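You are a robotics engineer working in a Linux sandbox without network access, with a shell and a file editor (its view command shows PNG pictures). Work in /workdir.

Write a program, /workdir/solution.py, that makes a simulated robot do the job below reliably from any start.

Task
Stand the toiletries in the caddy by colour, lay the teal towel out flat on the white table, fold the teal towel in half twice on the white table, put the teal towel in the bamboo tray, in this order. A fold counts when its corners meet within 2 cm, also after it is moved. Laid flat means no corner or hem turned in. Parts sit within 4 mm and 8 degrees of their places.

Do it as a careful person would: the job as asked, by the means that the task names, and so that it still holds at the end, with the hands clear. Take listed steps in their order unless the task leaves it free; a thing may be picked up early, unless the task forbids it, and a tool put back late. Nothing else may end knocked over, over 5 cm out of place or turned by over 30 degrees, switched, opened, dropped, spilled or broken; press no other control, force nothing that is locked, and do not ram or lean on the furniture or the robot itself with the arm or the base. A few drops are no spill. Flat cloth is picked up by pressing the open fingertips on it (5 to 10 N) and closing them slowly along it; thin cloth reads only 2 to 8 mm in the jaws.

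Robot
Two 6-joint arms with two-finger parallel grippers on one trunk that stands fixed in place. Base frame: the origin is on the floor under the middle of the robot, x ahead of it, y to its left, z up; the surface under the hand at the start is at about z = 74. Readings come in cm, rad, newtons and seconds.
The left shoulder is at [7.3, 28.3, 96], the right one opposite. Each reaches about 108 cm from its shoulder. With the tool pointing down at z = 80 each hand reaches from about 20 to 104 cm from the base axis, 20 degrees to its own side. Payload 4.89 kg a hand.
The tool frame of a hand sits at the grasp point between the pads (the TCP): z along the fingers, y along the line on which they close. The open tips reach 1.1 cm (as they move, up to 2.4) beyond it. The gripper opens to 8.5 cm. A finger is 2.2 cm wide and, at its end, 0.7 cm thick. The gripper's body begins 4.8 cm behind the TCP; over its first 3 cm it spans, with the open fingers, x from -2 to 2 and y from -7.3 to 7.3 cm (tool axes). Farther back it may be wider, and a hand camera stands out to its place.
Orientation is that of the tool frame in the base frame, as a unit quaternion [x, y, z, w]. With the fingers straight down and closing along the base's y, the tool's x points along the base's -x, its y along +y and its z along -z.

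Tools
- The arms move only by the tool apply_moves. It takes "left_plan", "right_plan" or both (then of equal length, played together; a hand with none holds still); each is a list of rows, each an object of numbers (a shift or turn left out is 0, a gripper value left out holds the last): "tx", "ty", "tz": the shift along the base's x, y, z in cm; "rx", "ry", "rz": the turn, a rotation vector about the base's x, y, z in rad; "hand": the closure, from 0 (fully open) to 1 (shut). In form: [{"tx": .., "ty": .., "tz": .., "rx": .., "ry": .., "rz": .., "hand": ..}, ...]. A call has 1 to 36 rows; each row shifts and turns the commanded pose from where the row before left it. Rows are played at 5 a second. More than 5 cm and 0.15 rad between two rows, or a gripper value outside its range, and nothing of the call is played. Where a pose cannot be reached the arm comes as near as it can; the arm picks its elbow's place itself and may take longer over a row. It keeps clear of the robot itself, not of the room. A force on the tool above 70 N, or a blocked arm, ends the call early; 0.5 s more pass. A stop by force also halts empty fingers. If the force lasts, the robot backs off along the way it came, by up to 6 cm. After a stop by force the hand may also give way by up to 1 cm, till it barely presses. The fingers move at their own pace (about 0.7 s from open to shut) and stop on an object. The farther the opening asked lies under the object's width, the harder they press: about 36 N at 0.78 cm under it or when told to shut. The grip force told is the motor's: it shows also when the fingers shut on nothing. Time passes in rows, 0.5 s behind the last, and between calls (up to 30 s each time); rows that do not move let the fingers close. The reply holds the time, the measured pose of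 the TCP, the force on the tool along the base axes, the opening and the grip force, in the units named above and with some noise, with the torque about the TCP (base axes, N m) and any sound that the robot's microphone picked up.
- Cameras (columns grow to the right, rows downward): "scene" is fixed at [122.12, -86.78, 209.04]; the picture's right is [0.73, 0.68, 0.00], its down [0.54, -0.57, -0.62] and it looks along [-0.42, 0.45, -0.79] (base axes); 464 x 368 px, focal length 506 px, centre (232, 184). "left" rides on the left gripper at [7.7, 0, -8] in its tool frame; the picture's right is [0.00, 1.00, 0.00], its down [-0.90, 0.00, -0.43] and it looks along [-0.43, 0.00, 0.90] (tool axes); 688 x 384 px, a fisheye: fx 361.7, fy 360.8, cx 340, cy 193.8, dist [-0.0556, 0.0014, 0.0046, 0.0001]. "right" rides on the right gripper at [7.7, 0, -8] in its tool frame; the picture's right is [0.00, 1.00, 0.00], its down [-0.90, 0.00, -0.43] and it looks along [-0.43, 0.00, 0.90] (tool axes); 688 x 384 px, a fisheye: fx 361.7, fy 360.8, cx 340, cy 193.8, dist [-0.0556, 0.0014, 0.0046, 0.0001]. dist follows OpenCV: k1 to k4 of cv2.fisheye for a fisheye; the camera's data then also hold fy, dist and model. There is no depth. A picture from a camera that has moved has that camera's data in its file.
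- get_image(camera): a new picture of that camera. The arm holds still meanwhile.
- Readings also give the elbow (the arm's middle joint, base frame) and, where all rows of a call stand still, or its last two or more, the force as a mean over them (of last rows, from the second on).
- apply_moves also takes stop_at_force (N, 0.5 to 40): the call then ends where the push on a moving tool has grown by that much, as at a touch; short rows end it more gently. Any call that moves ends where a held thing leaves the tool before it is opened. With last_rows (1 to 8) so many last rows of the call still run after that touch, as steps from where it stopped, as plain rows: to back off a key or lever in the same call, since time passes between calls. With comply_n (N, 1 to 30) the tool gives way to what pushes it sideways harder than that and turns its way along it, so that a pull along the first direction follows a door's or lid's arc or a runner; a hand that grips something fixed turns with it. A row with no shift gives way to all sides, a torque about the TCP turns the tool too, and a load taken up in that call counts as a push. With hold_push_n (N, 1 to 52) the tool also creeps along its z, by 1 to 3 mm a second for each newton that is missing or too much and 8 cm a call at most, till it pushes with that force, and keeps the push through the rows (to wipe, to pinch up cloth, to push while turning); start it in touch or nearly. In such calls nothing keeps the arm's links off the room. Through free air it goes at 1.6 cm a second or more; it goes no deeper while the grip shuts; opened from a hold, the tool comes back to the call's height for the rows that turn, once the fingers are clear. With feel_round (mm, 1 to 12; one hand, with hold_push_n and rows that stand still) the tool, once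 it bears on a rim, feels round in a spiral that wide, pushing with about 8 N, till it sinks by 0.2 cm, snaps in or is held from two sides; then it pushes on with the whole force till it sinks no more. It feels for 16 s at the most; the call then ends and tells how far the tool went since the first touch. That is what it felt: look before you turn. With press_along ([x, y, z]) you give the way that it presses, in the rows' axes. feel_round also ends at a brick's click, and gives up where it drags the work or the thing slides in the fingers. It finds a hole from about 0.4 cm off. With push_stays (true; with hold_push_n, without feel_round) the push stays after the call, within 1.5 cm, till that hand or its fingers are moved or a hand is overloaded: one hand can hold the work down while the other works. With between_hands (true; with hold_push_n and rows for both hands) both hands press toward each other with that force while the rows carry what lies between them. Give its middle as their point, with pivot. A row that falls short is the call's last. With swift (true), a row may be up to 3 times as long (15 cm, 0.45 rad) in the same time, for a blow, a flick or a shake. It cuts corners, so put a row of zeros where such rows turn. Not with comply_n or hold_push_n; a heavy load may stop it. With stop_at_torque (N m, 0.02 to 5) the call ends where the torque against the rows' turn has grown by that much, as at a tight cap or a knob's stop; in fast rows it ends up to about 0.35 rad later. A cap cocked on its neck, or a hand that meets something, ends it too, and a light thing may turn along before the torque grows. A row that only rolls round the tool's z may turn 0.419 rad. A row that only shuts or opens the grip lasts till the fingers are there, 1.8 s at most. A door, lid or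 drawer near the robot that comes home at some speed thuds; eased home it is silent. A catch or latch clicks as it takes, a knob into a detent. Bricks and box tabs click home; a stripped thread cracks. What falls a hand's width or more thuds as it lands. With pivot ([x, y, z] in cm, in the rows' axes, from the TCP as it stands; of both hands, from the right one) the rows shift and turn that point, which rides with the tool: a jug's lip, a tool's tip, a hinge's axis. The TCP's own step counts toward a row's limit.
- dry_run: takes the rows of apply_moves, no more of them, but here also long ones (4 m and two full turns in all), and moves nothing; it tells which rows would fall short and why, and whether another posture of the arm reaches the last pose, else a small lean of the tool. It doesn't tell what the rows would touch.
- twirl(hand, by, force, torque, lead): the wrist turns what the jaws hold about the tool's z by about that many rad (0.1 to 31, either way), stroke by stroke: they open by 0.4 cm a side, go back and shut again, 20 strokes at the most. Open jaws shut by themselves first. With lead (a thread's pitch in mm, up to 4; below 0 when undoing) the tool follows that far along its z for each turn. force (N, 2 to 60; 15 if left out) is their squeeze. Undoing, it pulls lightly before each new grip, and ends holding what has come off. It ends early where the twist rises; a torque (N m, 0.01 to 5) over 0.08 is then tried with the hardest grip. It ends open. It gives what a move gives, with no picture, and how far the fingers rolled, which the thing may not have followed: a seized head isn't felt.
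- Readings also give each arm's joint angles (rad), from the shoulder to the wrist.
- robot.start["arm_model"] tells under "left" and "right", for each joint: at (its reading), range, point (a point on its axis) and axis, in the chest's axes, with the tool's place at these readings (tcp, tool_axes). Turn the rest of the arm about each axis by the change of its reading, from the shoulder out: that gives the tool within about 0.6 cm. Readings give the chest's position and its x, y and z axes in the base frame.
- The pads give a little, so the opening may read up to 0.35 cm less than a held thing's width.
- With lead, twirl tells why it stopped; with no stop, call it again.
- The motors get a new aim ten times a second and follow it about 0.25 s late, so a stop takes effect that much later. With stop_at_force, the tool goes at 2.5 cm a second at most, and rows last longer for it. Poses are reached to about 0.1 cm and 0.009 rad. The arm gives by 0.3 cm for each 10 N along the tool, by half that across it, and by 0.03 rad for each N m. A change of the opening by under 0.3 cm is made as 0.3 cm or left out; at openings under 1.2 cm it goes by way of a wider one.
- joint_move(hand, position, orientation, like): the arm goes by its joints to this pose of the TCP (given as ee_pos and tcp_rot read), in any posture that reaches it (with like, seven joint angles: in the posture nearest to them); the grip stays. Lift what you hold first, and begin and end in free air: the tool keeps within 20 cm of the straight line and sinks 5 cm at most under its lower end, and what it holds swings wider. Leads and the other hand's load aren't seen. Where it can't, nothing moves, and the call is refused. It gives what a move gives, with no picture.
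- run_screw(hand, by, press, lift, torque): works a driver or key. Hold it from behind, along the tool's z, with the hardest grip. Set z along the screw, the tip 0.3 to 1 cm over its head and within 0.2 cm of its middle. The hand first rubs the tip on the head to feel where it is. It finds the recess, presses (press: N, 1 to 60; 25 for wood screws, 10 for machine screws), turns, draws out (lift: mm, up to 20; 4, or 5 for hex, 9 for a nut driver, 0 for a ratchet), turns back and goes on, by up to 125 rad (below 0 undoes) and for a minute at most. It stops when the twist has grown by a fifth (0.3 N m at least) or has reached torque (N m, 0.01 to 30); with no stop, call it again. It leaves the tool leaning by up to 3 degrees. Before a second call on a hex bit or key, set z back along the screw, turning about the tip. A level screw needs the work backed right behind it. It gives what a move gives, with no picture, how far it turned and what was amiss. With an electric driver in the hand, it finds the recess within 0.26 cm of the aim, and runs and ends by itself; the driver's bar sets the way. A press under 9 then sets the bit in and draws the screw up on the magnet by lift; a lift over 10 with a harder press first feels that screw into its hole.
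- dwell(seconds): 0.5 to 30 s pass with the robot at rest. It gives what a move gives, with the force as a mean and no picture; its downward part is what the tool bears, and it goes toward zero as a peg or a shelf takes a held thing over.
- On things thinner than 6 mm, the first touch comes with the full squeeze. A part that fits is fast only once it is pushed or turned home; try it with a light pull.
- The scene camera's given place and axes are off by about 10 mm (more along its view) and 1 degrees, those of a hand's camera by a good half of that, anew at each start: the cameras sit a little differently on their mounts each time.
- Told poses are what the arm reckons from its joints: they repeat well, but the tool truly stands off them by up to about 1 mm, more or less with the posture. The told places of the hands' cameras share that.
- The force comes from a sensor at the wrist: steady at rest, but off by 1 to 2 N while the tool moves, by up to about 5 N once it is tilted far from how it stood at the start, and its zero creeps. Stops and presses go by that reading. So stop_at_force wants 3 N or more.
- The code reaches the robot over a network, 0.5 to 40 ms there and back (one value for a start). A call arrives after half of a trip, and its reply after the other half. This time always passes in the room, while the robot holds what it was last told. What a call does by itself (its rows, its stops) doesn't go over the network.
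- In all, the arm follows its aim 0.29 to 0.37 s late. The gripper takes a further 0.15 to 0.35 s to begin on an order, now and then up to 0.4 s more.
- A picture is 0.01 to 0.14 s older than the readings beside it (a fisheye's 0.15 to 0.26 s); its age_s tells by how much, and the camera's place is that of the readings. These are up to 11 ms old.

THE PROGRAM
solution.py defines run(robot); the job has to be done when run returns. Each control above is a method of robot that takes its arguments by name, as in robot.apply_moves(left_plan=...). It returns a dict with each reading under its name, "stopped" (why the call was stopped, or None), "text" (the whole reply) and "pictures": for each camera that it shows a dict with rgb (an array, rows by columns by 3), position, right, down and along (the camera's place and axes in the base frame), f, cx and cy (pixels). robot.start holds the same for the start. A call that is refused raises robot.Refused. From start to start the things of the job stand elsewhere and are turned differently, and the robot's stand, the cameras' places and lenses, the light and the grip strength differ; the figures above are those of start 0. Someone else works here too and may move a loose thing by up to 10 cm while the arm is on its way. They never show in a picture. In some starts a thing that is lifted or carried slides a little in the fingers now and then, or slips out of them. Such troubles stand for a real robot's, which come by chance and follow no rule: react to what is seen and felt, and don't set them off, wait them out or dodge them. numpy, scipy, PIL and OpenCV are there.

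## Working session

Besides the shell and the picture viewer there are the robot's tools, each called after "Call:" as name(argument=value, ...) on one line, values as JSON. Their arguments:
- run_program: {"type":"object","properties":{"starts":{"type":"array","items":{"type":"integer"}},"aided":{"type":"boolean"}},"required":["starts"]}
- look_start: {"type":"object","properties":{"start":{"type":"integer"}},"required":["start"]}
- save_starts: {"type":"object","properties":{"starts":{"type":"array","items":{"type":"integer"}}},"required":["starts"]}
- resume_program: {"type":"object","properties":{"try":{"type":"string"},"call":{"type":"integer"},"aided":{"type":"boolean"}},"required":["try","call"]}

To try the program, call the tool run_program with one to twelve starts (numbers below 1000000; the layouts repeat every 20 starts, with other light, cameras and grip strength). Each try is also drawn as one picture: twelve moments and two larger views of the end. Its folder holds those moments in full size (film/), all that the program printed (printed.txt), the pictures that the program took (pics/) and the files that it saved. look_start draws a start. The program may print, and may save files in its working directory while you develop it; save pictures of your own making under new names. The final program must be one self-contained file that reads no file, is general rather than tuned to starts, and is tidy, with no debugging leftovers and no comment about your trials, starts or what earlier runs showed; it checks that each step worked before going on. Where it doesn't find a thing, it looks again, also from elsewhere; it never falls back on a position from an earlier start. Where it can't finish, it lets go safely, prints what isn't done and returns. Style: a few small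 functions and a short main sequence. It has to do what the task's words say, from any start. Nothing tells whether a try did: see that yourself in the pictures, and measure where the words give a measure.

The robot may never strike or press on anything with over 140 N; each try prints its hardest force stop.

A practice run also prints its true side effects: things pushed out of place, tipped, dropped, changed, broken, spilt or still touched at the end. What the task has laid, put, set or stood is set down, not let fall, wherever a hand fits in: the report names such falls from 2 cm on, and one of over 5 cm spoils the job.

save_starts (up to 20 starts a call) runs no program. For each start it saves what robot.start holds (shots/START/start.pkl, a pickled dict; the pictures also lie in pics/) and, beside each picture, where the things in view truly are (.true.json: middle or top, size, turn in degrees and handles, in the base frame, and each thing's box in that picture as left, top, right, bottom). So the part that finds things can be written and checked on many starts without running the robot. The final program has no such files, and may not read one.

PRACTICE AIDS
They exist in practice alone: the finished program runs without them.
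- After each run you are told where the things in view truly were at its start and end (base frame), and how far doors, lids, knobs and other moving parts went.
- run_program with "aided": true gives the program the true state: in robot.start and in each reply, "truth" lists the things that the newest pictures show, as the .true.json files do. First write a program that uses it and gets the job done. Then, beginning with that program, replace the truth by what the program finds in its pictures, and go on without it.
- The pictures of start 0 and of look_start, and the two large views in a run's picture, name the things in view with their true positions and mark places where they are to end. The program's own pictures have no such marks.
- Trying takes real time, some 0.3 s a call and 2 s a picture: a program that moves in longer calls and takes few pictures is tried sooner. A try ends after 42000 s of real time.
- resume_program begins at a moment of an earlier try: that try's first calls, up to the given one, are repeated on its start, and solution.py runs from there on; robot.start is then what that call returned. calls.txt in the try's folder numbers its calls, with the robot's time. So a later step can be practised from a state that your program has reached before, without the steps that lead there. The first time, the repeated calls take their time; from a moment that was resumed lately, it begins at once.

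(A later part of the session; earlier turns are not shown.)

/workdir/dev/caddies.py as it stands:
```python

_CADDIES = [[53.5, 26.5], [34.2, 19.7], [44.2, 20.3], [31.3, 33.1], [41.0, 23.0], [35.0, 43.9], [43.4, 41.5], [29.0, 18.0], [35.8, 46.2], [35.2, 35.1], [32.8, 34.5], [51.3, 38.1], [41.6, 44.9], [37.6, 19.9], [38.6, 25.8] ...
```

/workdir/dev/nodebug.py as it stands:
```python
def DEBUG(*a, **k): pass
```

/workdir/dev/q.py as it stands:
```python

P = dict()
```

```bash
cd /workdir && ls runs/056_start113; sed -n 216,226p runs/056_start113/calls.txt | cut -c1-300; sed -n 322,330p runs/056_start113/calls.txt | cut -c1-300; cat dev/dbg.py | head -80; cat dev/track.py
```

```text
calls.txt
film
film.png
log.txt
pics
printed.txt
rec.jsonl
solution.py
v__1c1227.pkz
v__1c1233.pkz
v__1c1411.pkz
v__1c1417.pkz
v__1c402.pkz
v__1c408.pkz
v__1c686.pkz
v__1c692.pkz
v__1c900.pkz
v__1c906.pkz
v__2c1260.pkz
v__2c1443.pkz
v__2c434.pkz
v__2c718.pkz
v__2c932.pkz
v__3c1297.pkz
v__3c1480.pkz
v__3c471.pkz
v__3c755.pkz
v__3c969.pkz
216 360.4 s apply_moves
217 361.6 s dwell
218 361.6 s get_image
219 363.2 s apply_moves
220 368.6 s apply_moves
221 378.7 s apply_moves
222 379.2 s apply_moves
223 380.8 s apply_moves
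224 382.6 s apply_moves
225 382.6 s dry_run
226 386.0 s apply_moves
322 577.1 s dwell
323 577.1 s get_image
324 577.9 s apply_moves
325 580.3 s apply_moves
326 581.1 s apply_moves
327 586.5 s apply_moves
328 587.3 s apply_moves
329 588.4 s dwell
330 588.4 s dry_run


# ---- dev only
import time as _time, traceback as _tb
np.set_printoptions(precision=2, suppress=True, linewidth=220)
_NAMES = {'teal': 'shampoo miniature', 'orange': 'shower gel miniature', 'purple': 'lotion miniature', 'yellow': 'after-sun miniature', 'pink': 'wrapped soap'}
_S = {'T': {}, 't': 0, 'n': 0, 't0': _time.time(), 'pic': 0}
class _Spy:
    def __init__(s, r):
        s._r = r; s.start = r.start; s.Refused = r.Refused; s._note(r.start)
    def _note(s, rep):
        if isinstance(rep, dict):
            _S['t'] = rep.get('time', _S['t'])
            for t in rep.get('truth') or []: _S['T'].setdefault(t['name'], {}).update(t)
    def __getattr__(s, k):
        f = getattr(s._r, k)
        def g(*a, **kw):
            rep = f(*a, **kw); _S['n'] += 1; s._note(rep)
            if k == 'apply_moves' and rep.get('stopped') and 'stop_at_force' not in kw: log('!! stopped', rep['stopped'])
            return rep
        return g
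def log(*a):
    with open('log.txt', 'a') as f: print(f"{_S['n']}/{_S['t']:.0f}", *[(np.round(x, 2) if isinstance(x, float) else [int(v) for v in x] if isinstance(x, list) and x and isinstance(x[0], np.integer) else x) for x in a], file=f)
def caddy_error(c):
    t = _S['T'].get('caddy')
    return t and np.r_[c[:2] - t['centre'][:2], np.degrees(wrap(c[2] - np.radians(t['yaw'])))]
def item_error(it):
    t = _S['T'].get(_NAMES[it.name])
    return t and (str(np.round(it.middle() - t['centre'], 2)) + (f" tilt{t['tilt']}" if t['tilt'] else ''))
def truth_offset(name):
    t, c = _S['T'].get(_NAMES[name]), _S['T'].get('caddy')
    return t and c and (np.r_[turned(np.subtract(t['centre'][:2], c['centre'][:2]), -np.radians(c['yaw'])) - [PLACES[name], 0], t['foot_top_z'][0] - 74], t['tilt'], (t['yaw'] - c['yaw']) % 180 if name == 'pink' else '')
def towel_truth():
    t = _S['T'].get('teal towel')
    return t and np.array(t['own_corners'])
_run = run
def run(robot):
    try: _run(_Spy(robot))
    except Exception: log(_tb.format_exc()); print('EXC', _tb.format_exc()[-300:])
    log('wall', round(_time.time() - _S['t0']))
def g1(a): return ' '.join(f'{v:.1f}' for v in np.ravel(a))
def TRACK(stage, centre, a, b, **more):
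    if 'teal towel' not in _S['T']: return
    C = towel_truth()[:, :2] - centre
    if stage == 1:
        _X.update(order=sorted(range(4), key=lambda k: (C[k] @ unit(b) < 0, C[k] @ unit(a) < 0)), u=a, v=np.sign(np.sin(b - a)), on='1'); _X['o1'] = _X['order']; rec('1before', mid=centre, **more)
    elif stage == 2:
        o = _X.get('o1') or sorted(range(4), key=lambda k: (C[k] @ unit(a) < 0, towel_truth()[k, 2]))
        _X.update(order=[o[0], o[1], o[3], o[2]], u=a, v=np.sign(np.sin(b - a)), on='2'); rec('2before', mid=centre, **more)
    elif stage == 3: _X['on'] = '3'; rec('3before', **more)
    else: _X['u'] += a
def views(arms, cloth, tag, which=(0, 1, 2), corners=slice(0, 4)):
    C = towel_truth()[_X['order']]; c = C[corners].mean(0); hand = LEFT if c[1] > 3 else RIGHT; yaw = heading(cloth.middle - c[:2])
    arms.travel({h: ASIDE[h] for h in BOTH if h != hand})
    for k, (p, yaw, pitch, distance) in enumerate(((c, 0, LOOK_DOWN, 24), (lifted(cloth.middle, 75), 0, LOOK_DOWN, 32), (c, wrap(yaw), -0.35, 22))):
        if k in which: keep(arms, arms.inspect(hand, p, distance, yaw, pitch, floor=80), hand, f'{tag}view{k}')
def KEEP(arms, view, hand, cloth, k):
    if 'teal towel' not in _S['T']: return
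    with gzip.open(f"v_{_X['id']}_{_X['on']}c{_S['n']}.pkz", 'wb') as f: pickle.dump(dict(pic=view.picture, mount=arms.mount[hand], C=towel_truth()[_X['order']], pose=dict(arms.pose), tray=arms.room.tray, box=cloth.box(), k=k, z=cloth.z, outline=cloth.outline, u=_X['u'], v=_X['v'], hand=hand), f)
def DONE(cloth):
    if 'teal towel' in _S['T']: rec(f"{_X['on']}done", area=round(cloth.area), box=cloth.box(), rect=cloth.rectangle() is not None, z=cloth.z, mid=_S['T']['teal towel'].get('centre'))
def SEEN(cloth, tries):
    r = cloth.rectangle(); _X['on'] = False
    log('SEEN', tries, _S['T'].get('teal towel', {}).get('lies_open'), None if r is None else sides(r))
    if r is not None and 'teal towel' in _S['T']: _X['order'] = [0, 1, 2, 3]; rec('0done', box=r, tries=tries)
```

```bash
cd /workdir && grep -E "SEEN|TROUBLE|!! |3check" runs/056_start126/log.txt | cut -c1-120 | head -130
```

```text
235/380 SEEN 0 0.26 None
257/432 SEEN 1 0.43 None
283/504 SEEN 2 0.62 None
310/567 SEEN 3 1.0 [41.48 27.26 41.1  27.53]
336/629 SEEN 4 1.0 [41.32 27.61 41.63 27.52]
363/695 SEEN 5 1.0 [41.68 27.25 41.35 27.53]
389/758 SEEN 6 1.0 [41.32 27.67 41.34 27.68]
416/821 SEEN 7 1.0 [41.88 27.11 41.49 27.53]
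442/884 SEEN 8 1.0 [41.47 27.62 41.13 27.67]
469/948 SEEN 9 1.0 [41.68 27.41 41.14 27.61]
495/1011 SEEN 10 0.99 [41.53 27.52 41.54 27.61]
522/1077 SEEN 11 1.0 [41.5  27.21 41.1  27.52]
548/1140 SEEN 12 1.0 [41.49 27.48 41.68 27.47]
575/1205 SEEN 13 1.0 [41.55 27.2  41.64 27.53]
601/1269 SEEN 14 1.0 [41.32 27.62 41.54 27.47]
628/1334 SEEN 15 1.0 [41.67 27.41 41.28 27.67]
654/1397 SEEN 16 1.0 [41.47 27.47 41.48 27.81]
681/1462 SEEN 17 1.0 [41.68 27.25 41.29 27.62]
707/1525 SEEN 18 1.0 [41.33 27.62 41.53 27.62]
734/1589 SEEN 19 1.0 [41.71 27.25 41.31 27.62]
753/1644 TROUBLE the towel would not lie flat
763/1656 SEEN 0 0.99 [41.28 27.52 40.89 27.42]
789/1714 SEEN 1 1.0 [41.42 27.48 41.7  27.13]
815/1774 SEEN 2 1.0 [42.06 26.94 40.88 26.93]
845/1838 SEEN 3 1.0 [41.26 27.48 41.83 27.63]
871/1896 SEEN 4 0.99 [41.88 27.34 41.2  26.93]
901/1955 SEEN 5 0.38 None
954/2021 SEEN 6 0.76 None
980/2078 SEEN 7 0.98 [41.28 27.15 41.69 26.72]
1006/2135 SEEN 8 0.98 None
1032/2194 SEEN 9 0.99 [40.86 27.14 41.7  27.22]
1058/2254 SEEN 10 1.0 [41.67 27.3  41.04 27.33]
1088/2316 SEEN 11 1.0 [40.52 27.5  41.66 27.12]
1099/2341 !! stopped stopped in row 9 (left hand): the held thing left the tool; the commanded pose is now the measured 
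1109/2361 SEEN 12 1.0 [41.66 26.7  40.65 26.23]
1139/2423 SEEN 13 1.0 [41.26 27.29 41.33 27.28]
1165/2478 SEEN 14 0.98 [41.73 27.35 41.1  27.08]
1191/2531 SEEN 15 1.0 [41.45 27.1  42.29 27.04]
1217/2593 SEEN 16 1.0 [41.68 27.29 41.07 27.53]
1243/2653 SEEN 17 1.0 [41.5  27.3  41.51 27.09]
1269/2714 SEEN 18 1.0 [41.61 27.09 41.27 27.08]
1295/2773 SEEN 19 1.0 [41.43 27.49 41.51 27.09]
1314/2827 TROUBLE the towel would not lie flat
1324/2838 SEEN 0 0.99 [41.87 27.3  40.86 26.33]
1350/2895 SEEN 1 0.99 [41.69 27.28 40.9  27.09]
1376/2955 SEEN 2 1.0 [41.23 27.48 41.71 26.92]
1402/3016 SEEN 3 1.0 [41.67 27.08 41.25 27.63]
1428/3074 SEEN 4 1.0 [41.44 27.14 41.64 27.23]
1454/3135 SEEN 5 1.0 [41.88 27.1  41.4  26.88]
1480/3192 SEEN 6 1.0 [41.29 27.44 41.94 26.89]
1506/3253 SEEN 7 0.99 [41.84 27.14 41.41 26.95]
1536/3318 SEEN 8 0.99 [41.06 27.49 41.61 27.48]
1562/3376 SEEN 9 0.99 [41.69 27.15 41.06 27.09]
1592/3440 SEEN 10 0.99 [41.27 27.28 41.82 27.33]
1618/3499 SEEN 11 1.0 [41.63 27.54 41.25 27.03]
1644/3554 SEEN 12 0.99 [41.27 27.49 41.88 27.22]
1670/3615 SEEN 13 1.0 [41.69 27.33 41.21 27.24]
1700/3679 SEEN 14 1.0 [41.21 27.09 42.07 27.27]
1726/3739 SEEN 15 1.0 [41.74 27.14 41.21 26.93]
1752/3793 SEEN 16 0.44 None
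1778/3849 SEEN 17 0.68 None
1804/3904 SEEN 18 0.99 [41.9  27.27 41.08 26.84]
1830/3962 SEEN 19 0.99 [41.07 27.27 41.84 27.07]
1849/4015 TROUBLE the towel would not lie flat
```

```bash
cd /workdir && grep -E "SEEN|TROUBLE|!! |3check" runs/056_start127/log.txt | cut -c1-120 | head -130
```

```text
289/472 SEEN 0 0.27 None
311/521 SEEN 1 0.54 None
337/576 SEEN 2 0.88 None
363/632 SEEN 3 1.0 None
389/688 SEEN 4 1.0 [27.61 41.12 27.64 41.27]
487/846 3check [[0.0, -0.0, 0.8], [-0.0, 0.6, 1.4], [1.2, -0.1, 1.4], [0.1, 1.1, 2.4]] 0.27 77.9 {'seen': np.float64(2.0
498/857 SEEN 0 0.27 None
520/908 SEEN 1 0.28 None
542/955 SEEN 2 0.52 None
568/1012 SEEN 3 0.55 None
594/1069 SEEN 4 0.96 None
620/1126 SEEN 5 1.0 [27.61 41.14 27.52 41.41]
718/1286 3check [[0.0, -0.0, 0.8], [-0.1, 0.6, 1.3], [0.5, 0.4, 1.8], [-0.6, 0.2, 3.1]] 0.25 78.4 {'seen': np.float64(1.
729/1297 SEEN 0 0.25 [21.08 13.7  19.87 13.73]
751/1344 SEEN 1 0.3 None
773/1394 SEEN 2 0.48 None
804/1454 SEEN 3 0.97 [40.62 27.63 40.69 26.61]
902/1612 3check [[0.0, -0.0, 0.8], [1.0, -0.6, 1.0], [2.4, -0.9, 1.0], [1.9, -1.9, 2.1]] 0.26 77.6 {'seen': np.float64(1
913/1622 SEEN 0 0.26 [21.51 13.26 19.53 13.47]
935/1671 SEEN 1 0.29 None
957/1720 SEEN 2 0.52 None
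979/1765 SEEN 3 0.5 None
1009/1824 SEEN 4 0.85 None
1035/1876 SEEN 5 1.0 [27.33 41.43 27.04 41.9 ]
1132/2035 3check [[0.0, 0.0, 0.8], [0.6, -0.1, 1.3], [1.5, 0.1, 1.9], [0.3, 0.1, 2.5]] 0.26 77.8 {'seen': np.float64(1.3
1143/2046 SEEN 0 0.26 [20.84 13.04 21.35 13.5 ]
1169/2101 SEEN 1 0.51 [41.49 11.96 41.85 13.94]
1195/2153 SEEN 2 0.52 None
1221/2211 SEEN 3 0.52 None
1247/2265 SEEN 4 0.62 None
1273/2323 SEEN 5 0.64 None
1299/2383 SEEN 6 0.64 None
1325/2441 SEEN 7 0.65 None
1351/2501 SEEN 8 0.65 None
1377/2561 SEEN 9 0.64 None
1403/2616 SEEN 10 0.65 None
1429/2674 SEEN 11 0.65 None
1455/2734 SEEN 12 0.64 None
1481/2792 SEEN 13 0.65 None
1507/2844 SEEN 14 0.64 None
1533/2902 SEEN 15 0.64 None
1559/2963 SEEN 16 0.65 None
1585/3020 SEEN 17 0.65 None
1611/3080 SEEN 18 0.66 None
1637/3138 SEEN 19 0.65 None
1656/3184 TROUBLE the towel would not lie flat
```

```bash
cd /workdir && sed -n 1,12p runs/056_start126/log.txt | cut -c1-250; grep -A4 -E "0done" runs/056_start126/log.txt | head -40 | cut -c1-220; ls runs/056_start126 runs/056_start126/pics | head -30; cat runs/056_start126/printed.txt; cat dev/bc.sh dev/head.py
```

```text
28/30 cal right [ 0.1  -0.06 -0.71] [-0.45  0.45  0.29] [178, 170, 180, 181] [ 0.01  0.02 -0.62]
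50/57 cal left [0.3  0.67 0.29] [ 0.56  0.09 -0.03] [182, 186, 155, 181, 186] [-0.07  0.02 -0.56]
58/88    both 0.09 False [ 0.06 -1.26 -0.9 ]
58/88    both 0.52 True [-0.04 -0.03  0.  ]
58/88 pink [-0.04 -0.03  0.  ] gap 1.6 [63.06 17.67 78.2   0.78  0.    0.  ] [53.27 40.38 79.    1.46  0.    0.  ] 2.2
62/92    over 0.49 [-0.14 -0.03  0.  ]
64/100    grip 4.88 4.8
70/109    over 0.74 [-0.   -0.05  0.  ]
72/116    grip 2.19 2.2
74/122    carried [1 1 1 1 1 1 1 1 1 1 1 1 1 1 1 1 1 6 6 6 6 6 6] 2.19 [53.21 40.35 84.34  1.46 -0.    0.  ]
77/124    look 2.6 [161]
77/124    caddy 161 [-0.08  0.06 -0.52]
310/567 0done [[0.0, 0.0, 0.3], [0.1, 27.2, 0.3], [-41.1, 28.5, 0.3], [-41.5, 0.8, 0.3]] 1.0 74.8 {'box': array([[ 31.39, -13.06],
       [ 72.86, -14.01],
       [ 73.02,  13.25],
       [ 31.94,  14.46]]), 'tries': 3}
310/567    holds [(9.1, [[32.0, 14.0], [32.0, -13.0]]), (7.9, [[32.0, -13.0], [73.0, -14.0]]), (7.4, [[73.0, 13.0], [32.0, 14.0]]), (6.2, [[73.0, -14.0], [73.0, 13.0]])]
--
336/629 0done [[0.0, 0.0, 0.3], [0.2, 27.8, 0.3], [-41.4, 27.8, 0.3], [-41.4, 0.3, 0.4]] 1.0 74.8 {'box': array([[ 28.74, -14.87],
       [ 70.06, -14.81],
       [ 70.22,  12.8 ],
       [ 28.58,  12.65]]), 'tries': 4}
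336/629    holds [(9.4, [[70.0, -15.0], [70.0, 13.0]]), (8.3, [[29.0, -15.0], [70.0, -15.0]]), (7.6, [[70.0, 13.0], [29.0, 12.0]]), (6.4, [[29.0, 12.0], [29.0, -15.0]])]
--
363/695 0done [[0.0, 0.0, 0.3], [0.3, 27.4, 0.3], [-41.2, 28.4, 0.3], [-41.7, 0.7, 0.3]] 1.0 74.7 {'box': array([[ 31.34, -13.66],
       [ 73.01, -14.21],
       [ 73.08,  13.04],
       [ 31.74,  13.86]]), 'tries': 5}
363/695    holds [(9.4, [[32.0, 14.0], [32.0, -13.0]]), (7.9, [[32.0, -13.0], [73.0, -14.0]]), (7.8, [[73.0, 13.0], [32.0, 14.0]]), (6.3, [[73.0, -14.0], [73.0, 13.0]])]
--
389/758 0done [[0.0, 0.0, 0.3], [0.6, 27.7, 0.3], [-41.1, 28.3, 0.3], [-41.5, 0.8, 0.4]] 1.0 74.8 {'box': array([[ 28.54, -14.67],
       [ 69.86, -15.06],
       [ 70.27,  12.6 ],
       [ 28.92,  13.  ]]), 'tries': 6}
389/758    holds [(9.5, [[70.0, -15.0], [70.0, 12.0]]), (8.2, [[29.0, -14.0], [70.0, -15.0]]), (7.9, [[70.0, 12.0], [29.0, 13.0]]), (6.5, [[29.0, 13.0], [29.0, -14.0]])]
--
416/821 0done [[0.0, 0.0, 0.3], [0.2, 27.2, 0.3], [-41.3, 28.1, 0.3], [-41.8, 0.4, 0.3]] 1.0 74.7 {'box': array([[ 30.99, -13.66],
       [ 72.87, -14.06],
       [ 73.02,  13.05],
       [ 31.54,  13.86]]), 'tries': 7}
416/821    holds [(9.3, [[32.0, 14.0], [31.0, -13.0]]), (7.9, [[73.0, 13.0], [32.0, 14.0]]), (7.7, [[31.0, -13.0], [73.0, -14.0]]), (6.3, [[73.0, -14.0], [73.0, 13.0]])]
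--
442/884 0done [[0.0, 0.0, 0.3], [-0.2, 27.7, 0.3], [-41.7, 27.5, 0.3], [-41.6, 0.1, 0.4]] 1.0 74.8 {'box': array([[ 28.74, -14.46],
       [ 70.2 , -14.22],
       [ 69.87,  13.4 ],
       [ 28.73,  13.2 ]]), 'tries': 8}
442/884    holds [(9.4, [[70.0, -14.0], [70.0, 13.0]]), (8.1, [[70.0, 13.0], [29.0, 13.0]]), (8.0, [[29.0, -14.0], [70.0, -14.0]]), (6.5, [[29.0, 13.0], [29.0, -14.0]])]
--
469/948 0done [[0.0, 0.0, 0.3], [0.3, 27.4, 0.3], [-41.1, 28.5, 0.3], [-41.8, 0.8, 0.3]] 1.0 74.8 {'box': array([[ 31.13, -13.4 ],
       [ 72.81, -14.01],
       [ 72.87,  13.4 ],
       [ 31.74,  14.2 ]]), 'tries': 9}
runs/056_start126:
calls.txt
film
film.png
log.txt
pics
printed.txt
rec.jsonl
solution.py

runs/056_start126/pics:
000_left.json
000_left.png
000_right.json
000_right.png
000_scene.json
000_scene.png
003_left.json
003_left.png
005_right.json
005_right.png
009_left.json
009_left.png
011_right.json
011_right.png
018_right.json
018_right.png
022_right.json
022_right.png
027_right.json
cd /workdir; printf '\nP = dict(%s)\n' "$1" > dev/q.py
sh dev/build.sh dev/caddies.py dev/head.py dev/res4.py dev/track.py dev/nodebug.py dev/q.py ${2:-dev/main_c1.py} dev/dbg.py; python -m py_compile solution.py
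import json, pickle, gzip
def which():
    c = _S['T']['caddy']['centre']
    return int(np.argmin([norm(np.subtract(c[:2], p)) for p in _CADDIES]))
_X = {'on': False, 'u': 0.0, 'v': 1, 'order': [0, 1, 2, 3], 'id': '', 'par': {}}
def rec(tag, **more):
    t = _S['T']['teal towel']; C = towel_truth()[_X['order']]
    R = np.c_[turned(C[:, :2] - C[0, :2], -_X['u']) * [1, _X['v']], C[:, 2] - 74]
    log(tag, R.round(1).tolist(), t['lies_open'], t['top_z'], more or '')
    with open('rec.jsonl', 'a') as f: print(json.dumps(dict(id=_X['id'], call=_S['n'], tag=tag.strip(), R=R.round(2).tolist(), C=C.tolist(), u=float(_X['u']), open=t['lies_open'], top=t['top_z'], par=_X['par'], **more), default=lambda x: np.asarray(x).tolist()), file=f)
def keep(arms, view, hand, tag):
    with gzip.open(f"v_{_X['id']}_{tag}.pkz", 'wb') as f: pickle.dump(dict(pic=view.picture, mount=arms.mount[hand], C=towel_truth()[_X['order']], pose=dict(arms.pose), tray=arms.room.tray), f)
def DEBUG(arms, tag, hands, **more):
    if _X['on']:
        v = arms.look(hands[0], 0.5); rec(_X['on'] + tag.strip(), w=[arms.width(h) for h in hands], g=[arms.reply[h + '_grip_force'] for h in hands], pose=[arms.pose[h].round(2) for h in hands], **more); keep(arms, v, hands[0], _X['on'] + tag.strip())
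def box(cloth):
    r = cloth.rectangle()
    if r is None: r = cv2.boxPoints(cv2.minAreaRect(cloth.outline.astype(np.float32))).astype(float)
    return r
def frame_of(corners, length):
    k = min(range(2), key=lambda k: abs(sides(corners)[[k, k + 2]].mean() - length))
    a, b, c, d = np.roll(corners, -k, 0)
    return (a + d) / 2, (b + c) / 2, (a + b) / 2, (c + d) / 2
def run_in(room, across):
    way = room.tray[2] + np.pi / 2 * across
    return way + np.pi * (unit(way) @ (room.tray[:2] - (room.low + room.high) / 2) < 0)
def close_ups(arms, cloth, f):
    C = towel_truth()[_X['order']]; c = C[:2 if f == 1 else 4].mean(0); hand = LEFT if c[1] > 0 else RIGHT; yaw = heading(cloth.middle - c[:2])
    arms.travel({h: ASIDE[h] for h in BOTH if h != hand})
    for k, (turn, pitch, distance) in enumerate(((0, -0.4, 24), (0, 0.3, 22))[:1 if f == 1 else 2]):
        keep(arms, arms.inspect(hand, c, distance, wrap(yaw + turn), pitch, floor=80), hand, f'{f}close{k}')
```

View /workdir/runs/056_start126/film.png

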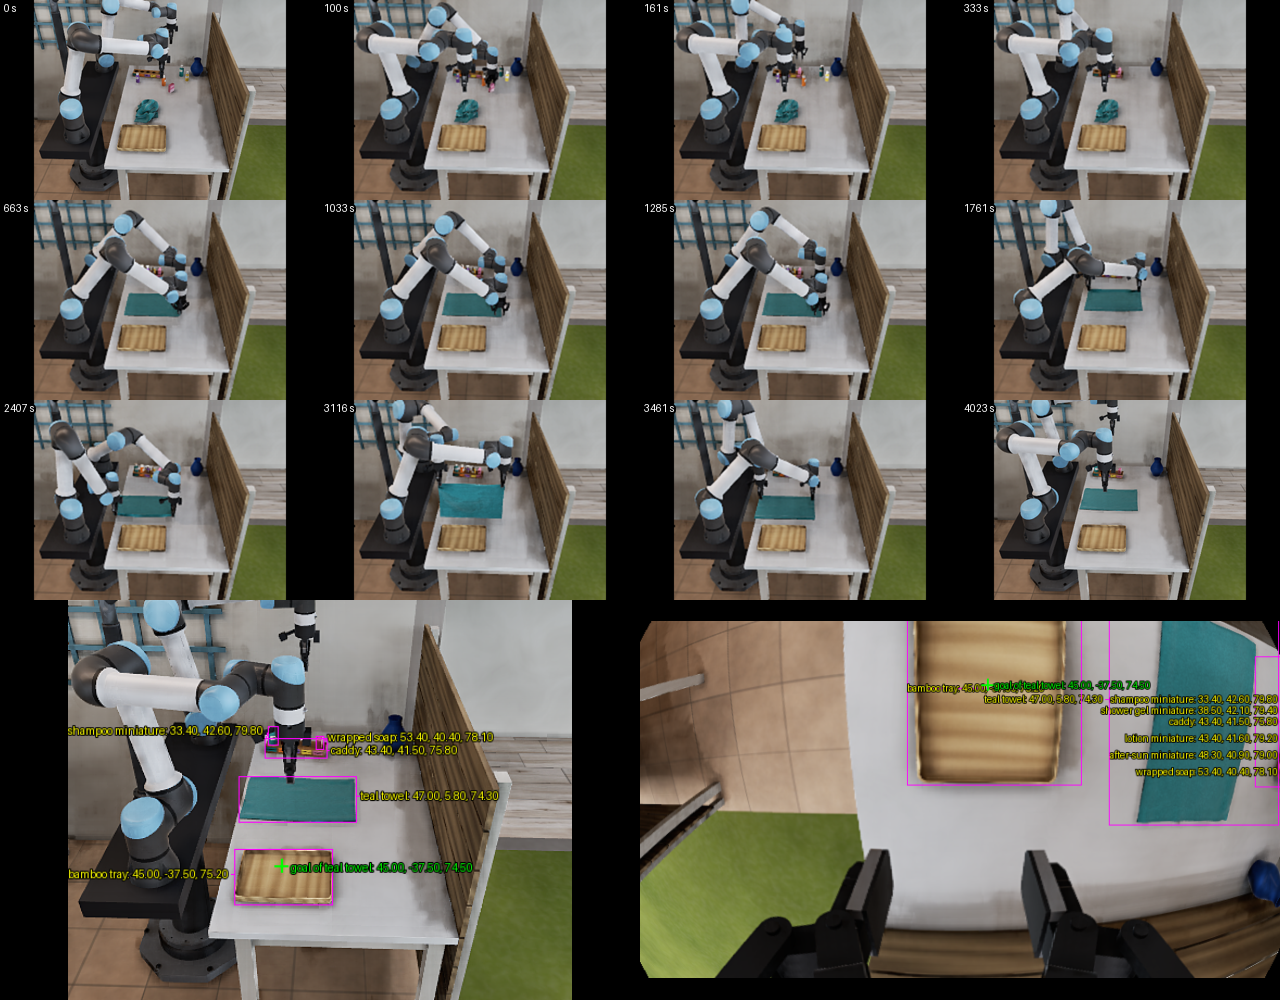

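```bash
cd /workdir && awk -F/ '$1>=1140' runs/056_start127/log.txt | grep -E "SEEN|holds|plan|pinch|cloth 3" | cut -c1-250 | head -70
```

```text
1143/2046    cloth 3 299 0.87
1143/2046 SEEN 0 0.26 [20.84 13.04 21.35 13.5 ]
1143/2046    holds [(-0.7, [[50.0, -35.0]]), (-0.8, [[30.0, -49.0]]), (-0.8, [[51.0, -48.0]]), (-0.8, [[30.0, -35.0]])]
1143/2046    plan [[49.2, -36.5]] {'right': [[49.2, -36.5, 86.9, 0.8, 0.0, 0.0], [78.5, 9.0, 122.8, 0.5, -0.6, 0.0], [34.0, -16.7, 74.9, 0.5, 0.0, 0.0]]} 2.9
1150/2065    pinch [('right', np.float64(75.5), 0.6)]
1169/2101    cloth 3 557 0.89
1169/2101 SEEN 1 0.51 [41.49 11.96 41.85 13.94]
1169/2101    holds [(8.9, [[35.0, -27.0], [64.0, 2.0]]), (7.3, [[56.0, 10.0], [25.0, -17.0]]), (-0.0, [[64.0, 2.0]]), (-0.0, [[56.0, 10.0]])]
1169/2101    plan [[34.6, -25.1], [62.4, 1.6]] {'right': [[34.6, -25.1, 86.9, 0.8, 0.0, 0.0], [33.5, -19.6, 100.9, 1.3, 0.0, 0.0], [62.0, -27.3, 74.9, 1.3, 0.0, 0.0]], 'left': [[62.4, 1.6, 86.9, 0.8, 0.0, 0.0], [43.5, 17.6, 100.9, 1.3, 0.0, 0.0], [72
1180/2126    pinch [('right', np.float64(74.5), 1.03), ('left', np.float64(74.7), 0.99)]
1195/2153 SEEN 2 0.52 None
1195/2153    holds [(7.5, [[62.0, 13.0], [52.0, -27.0]]), (5.9, [[65.0, -30.0], [75.0, 10.0]]), (-0.7, [[52.0, -27.0]]), (-0.9, [[62.0, 13.0]])]
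1195/2153    plan [[63.5, 11.1], [53.6, -25.9]] {'left': [[63.5, 11.1, 86.9, 1.3, 0.0, 0.0], [78.4, 7.5, 100.9, 1.3, 0.0, 0.0], [45.1, 16.4, 74.9, 1.3, 0.0, 0.0]], 'right': [[53.6, -25.9, 86.9, 1.3, 0.0, 0.0], [68.6, -29.5, 100.9, 1.3, 0.0, 0.0], [35
1206/2183    pinch [('left', np.float64(74.5), 0.69), ('right', np.float64(74.5), 0.32)]
1221/2211 SEEN 3 0.52 None
1221/2211    holds [(5.8, [[44.0, 19.0], [33.0, -21.0]]), (4.7, [[49.0, -21.0], [55.0, 16.0]]), (-0.7, [[55.0, 16.0]]), (-0.8, [[49.0, -21.0]])]
1221/2211    plan [[44.8, 17.4], [34.9, -19.5]] {'left': [[44.8, 17.4, 86.9, 1.3, 0.0, 0.0], [78.4, 7.5, 100.9, 1.3, 0.0, 0.0], [45.1, 16.4, 74.9, 1.3, 0.0, 0.0]], 'right': [[34.9, -19.5, 86.9, 1.3, 0.0, 0.0], [68.6, -29.5, 100.9, 1.3, 0.0, 0.0], [35
1232/2236    pinch [('left', np.float64(74.5), 0.71), ('right', np.float64(74.6), 0.32)]
1247/2265 SEEN 4 0.62 None
1247/2265    holds [(5.9, [[42.0, 19.0], [32.0, -20.0]]), (4.8, [[32.0, -20.0], [58.0, -18.0]]), (-0.4, [[58.0, -18.0]]), (-0.7, [[54.0, 16.0]])]
1247/2265    plan [[42.9, 17.2], [33.4, -19.4]] {'left': [[42.9, 17.2, 86.9, 1.3, 0.0, 0.0], [78.4, 7.3, 100.9, 1.3, 0.0, 0.0], [45.1, 16.2, 74.9, 1.3, 0.0, 0.0]], 'right': [[33.4, -19.4, 86.9, 1.3, 0.0, 0.0], [68.6, -29.3, 100.9, 1.3, 0.0, 0.0], [35
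1258/2294    pinch [('left', np.float64(74.5), 0.69), ('right', np.float64(74.7), 0.37)]
1273/2323 SEEN 5 0.64 None
1273/2323    holds [(5.4, [[42.0, 18.0], [32.0, -21.0]]), (5.1, [[32.0, -21.0], [58.0, -19.0]]), (-0.4, [[58.0, -19.0]]), (-0.8, [[54.0, 15.0]])]
1273/2323    plan [[43.2, 16.5], [33.5, -20.0]] {'left': [[43.2, 16.5, 86.9, 1.3, 0.0, 0.0], [78.4, 7.2, 100.9, 1.3, 0.0, 0.0], [45.1, 16.2, 74.9, 1.3, 0.0, 0.0]], 'right': [[33.5, -20.0, 86.9, 1.3, 0.0, 0.0], [68.6, -29.2, 100.9, 1.3, 0.0, 0.0], [35
1284/2354    pinch [('left', np.float64(74.6), 0.76), ('right', np.float64(74.3), 0.37)]
1299/2383 SEEN 6 0.64 None
1299/2383    holds [(5.7, [[42.0, 18.0], [32.0, -22.0]]), (5.4, [[32.0, -22.0], [58.0, -19.0]]), (-0.4, [[58.0, -19.0]]), (-0.8, [[54.0, 16.0]])]
1299/2383    plan [[43.0, 16.2], [33.7, -20.5]] {'left': [[43.0, 16.2, 86.9, 1.3, 0.0, 0.0], [78.4, 7.3, 100.9, 1.3, 0.0, 0.0], [45.1, 16.2, 74.9, 1.3, 0.0, 0.0]], 'right': [[33.7, -20.5, 86.9, 1.3, 0.0, 0.0], [68.6, -29.3, 100.9, 1.3, 0.0, 0.0], [35
1310/2412    pinch [('left', np.float64(74.5), 0.69), ('right', np.float64(74.3), 0.44)]
1325/2441 SEEN 7 0.65 None
1325/2441    holds [(5.8, [[42.0, 19.0], [32.0, -21.0]]), (5.3, [[32.0, -21.0], [58.0, -19.0]]), (-0.4, [[58.0, -19.0]]), (-0.8, [[54.0, 16.0]])]
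1325/2441    plan [[42.8, 17.0], [33.8, -20.0]] {'left': [[42.8, 17.0, 86.9, 1.3, 0.0, 0.0], [78.4, 7.4, 100.9, 1.3, 0.0, 0.0], [45.1, 16.3, 74.9, 1.3, 0.0, 0.0]], 'right': [[33.8, -20.0, 86.9, 1.3, 0.0, 0.0], [68.6, -29.4, 100.9, 1.3, 0.0, 0.0], [35
1336/2471    pinch [('left', np.float64(74.6), 0.71), ('right', np.float64(74.3), 0.39)]
1351/2501 SEEN 8 0.65 None
1351/2501    holds [(6.0, [[43.0, 19.0], [31.0, -21.0]]), (5.4, [[31.0, -21.0], [58.0, -19.0]]), (-0.4, [[58.0, -19.0]]), (-0.7, [[55.0, 15.0]])]
1351/2501    plan [[43.6, 16.9], [33.0, -19.6]] {'left': [[43.6, 16.9, 86.9, 1.3, 0.0, 0.0], [78.4, 7.4, 100.9, 1.3, 0.0, 0.0], [45.1, 16.3, 74.9, 1.3, 0.0, 0.0]], 'right': [[33.0, -19.6, 86.9, 1.3, 0.0, 0.0], [68.6, -29.4, 100.9, 1.3, 0.0, 0.0], [35
1362/2531    pinch [('left', np.float64(74.5), 0.69), ('right', np.float64(74.3), 0.53)]
1377/2561 SEEN 9 0.64 None
1377/2561    holds [(5.4, [[42.0, 18.0], [32.0, -21.0]]), (4.9, [[32.0, -21.0], [58.0, -19.0]]), (-0.4, [[58.0, -19.0]]), (-0.8, [[54.0, 15.0]])]
1377/2561    plan [[43.0, 16.3], [33.2, -20.2]] {'left': [[43.0, 16.3, 86.9, 1.3, 0.0, 0.0], [78.4, 7.3, 100.9, 1.3, 0.0, 0.0], [45.1, 16.2, 74.9, 1.3, 0.0, 0.0]], 'right': [[33.2, -20.2, 86.9, 1.3, 0.0, 0.0], [68.6, -29.3, 100.9, 1.3, 0.0, 0.0], [35
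1388/2586    pinch [('left', np.float64(74.5), 0.64), ('right', np.float64(74.3), 0.39)]
1403/2616 SEEN 10 0.65 None
1403/2616    holds [(6.0, [[42.0, 19.0], [32.0, -21.0]]), (5.3, [[32.0, -21.0], [58.0, -19.0]]), (-0.4, [[58.0, -19.0]]), (-0.8, [[54.0, 16.0]])]
1403/2616    plan [[43.1, 16.9], [33.3, -20.0]] {'left': [[43.1, 16.9, 86.9, 1.3, 0.0, 0.0], [78.4, 7.4, 100.9, 1.3, 0.0, 0.0], [45.1, 16.3, 74.9, 1.3, 0.0, 0.0]], 'right': [[33.3, -20.0, 86.9, 1.3, 0.0, 0.0], [68.6, -29.4, 100.9, 1.3, 0.0, 0.0], [35
1414/2645    pinch [('left', np.float64(74.5), 0.71), ('right', np.float64(74.3), 0.39)]
1429/2674 SEEN 11 0.65 None
1429/2674    holds [(5.3, [[42.0, 18.0], [32.0, -21.0]]), (5.1, [[32.0, -21.0], [58.0, -19.0]]), (-0.4, [[58.0, -19.0]]), (-0.8, [[54.0, 16.0]])]
1429/2674    plan [[43.2, 16.6], [33.7, -20.1]] {'left': [[43.2, 16.6, 86.9, 1.3, 0.0, 0.0], [78.4, 7.3, 100.9, 1.3, 0.0, 0.0], [45.1, 16.2, 74.9, 1.3, 0.0, 0.0]], 'right': [[33.7, -20.1, 86.9, 1.3, 0.0, 0.0], [68.6, -29.3, 100.9, 1.3, 0.0, 0.0], [35
1440/2704    pinch [('left', np.float64(74.5), 0.64), ('right', np.float64(74.3), 0.39)]
1455/2734 SEEN 12 0.64 None
1455/2734    holds [(5.5, [[42.0, 18.0], [32.0, -21.0]]), (5.2, [[32.0, -21.0], [58.0, -19.0]]), (-0.4, [[58.0, -19.0]]), (-0.7, [[54.0, 15.0]])]
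1455/2734    plan [[43.1, 16.1], [33.2, -20.5]] {'left': [[43.1, 16.1, 86.9, 1.3, 0.0, 0.0], [78.4, 7.3, 100.9, 1.3, 0.0, 0.0], [45.1, 16.2, 74.9, 1.3, 0.0, 0.0]], 'right': [[33.2, -20.5, 86.9, 1.3, 0.0, 0.0], [68.6, -29.3, 100.9, 1.3, 0.0, 0.0], [35
1466/2762    pinch [('left', np.float64(74.6), 0.69), ('right', np.float64(74.3), 0.39)]
1481/2792 SEEN 13 0.65 None
1481/2792    holds [(5.6, [[42.0, 18.0], [32.0, -21.0]]), (5.4, [[32.0, -21.0], [58.0, -19.0]]), (-0.4, [[58.0, -19.0]]), (-0.8, [[54.0, 16.0]])]
1481/2792    plan [[43.1, 16.8], [33.4, -19.8]] {'left': [[43.1, 16.8, 86.9, 1.3, 0.0, 0.0], [78.4, 7.3, 100.9, 1.3, 0.0, 0.0], [45.1, 16.2, 74.9, 1.3, 0.0, 0.0]], 'right': [[33.4, -19.8, 86.9, 1.3, 0.0, 0.0], [68.6, -29.3, 100.9, 1.3, 0.0, 0.0], [35
1492/2815    pinch [('left', np.float64(74.5), 0.69), ('right', np.float64(74.3), 0.39)]
1507/2844 SEEN 14 0.64 None
1507/2844    holds [(5.6, [[42.0, 18.0], [32.0, -21.0]]), (5.2, [[32.0, -21.0], [58.0, -19.0]]), (-0.4, [[58.0, -19.0]]), (-0.8, [[54.0, 15.0]])]
1507/2844    plan [[43.3, 16.4], [33.3, -20.1]] {'left': [[43.3, 16.4, 86.9, 1.3, 0.0, 0.0], [78.4, 7.3, 100.9, 1.3, 0.0, 0.0], [45.1, 16.2, 74.9, 1.3, 0.0, 0.0]], 'right': [[33.3, -20.1, 86.9, 1.3, 0.0, 0.0], [68.6, -29.3, 100.9, 1.3, 0.0, 0.0], [35
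1518/2872    pinch [('left', np.float64(74.5), 0.71), ('right', np.float64(74.3), 0.39)]
1533/2902 SEEN 15 0.64 None
1533/2902    holds [(5.8, [[43.0, 18.0], [31.0, -21.0]]), (5.7, [[31.0, -21.0], [58.0, -19.0]]), (-0.4, [[58.0, -19.0]]), (-0.8, [[55.0, 15.0]])]
1533/2902    plan [[43.5, 16.7], [32.7, -19.5]] {'left': [[43.5, 16.7, 86.9, 1.3, 0.0, 0.0], [78.4, 7.3, 100.9, 1.3, 0.0, 0.0], [45.1, 16.2, 74.9, 1.3, 0.0, 0.0]], 'right': [[32.7, -19.5, 86.9, 1.3, 0.0, 0.0], [68.6, -29.3, 100.9, 1.3, 0.0, 0.0], [35
1544/2933    pinch [('left', np.float64(74.6), 0.69), ('right', np.float64(74.3), 0.39)]
1559/2963 SEEN 16 0.65 None
1559/2963    holds [(5.7, [[42.0, 18.0], [31.0, -21.0]]), (5.6, [[31.0, -21.0], [58.0, -19.0]]), (-0.3, [[58.0, -19.0]]), (-0.8, [[54.0, 16.0]])]
1559/2963    plan [[43.3, 16.8], [33.0, -19.6]] {'left': [[43.3, 16.8, 86.9, 1.3, 0.0, 0.0], [78.4, 7.3, 100.9, 1.3, 0.0, 0.0], [45.1, 16.2, 74.9, 1.3, 0.0, 0.0]], 'right': [[33.0, -19.6, 86.9, 1.3, 0.0, 0.0], [68.6, -29.3, 100.9, 1.3, 0.0, 0.0], [35
1570/2991    pinch [('left', np.float64(74.5), 0.71), ('right', np.float64(74.3), 0.39)]
```

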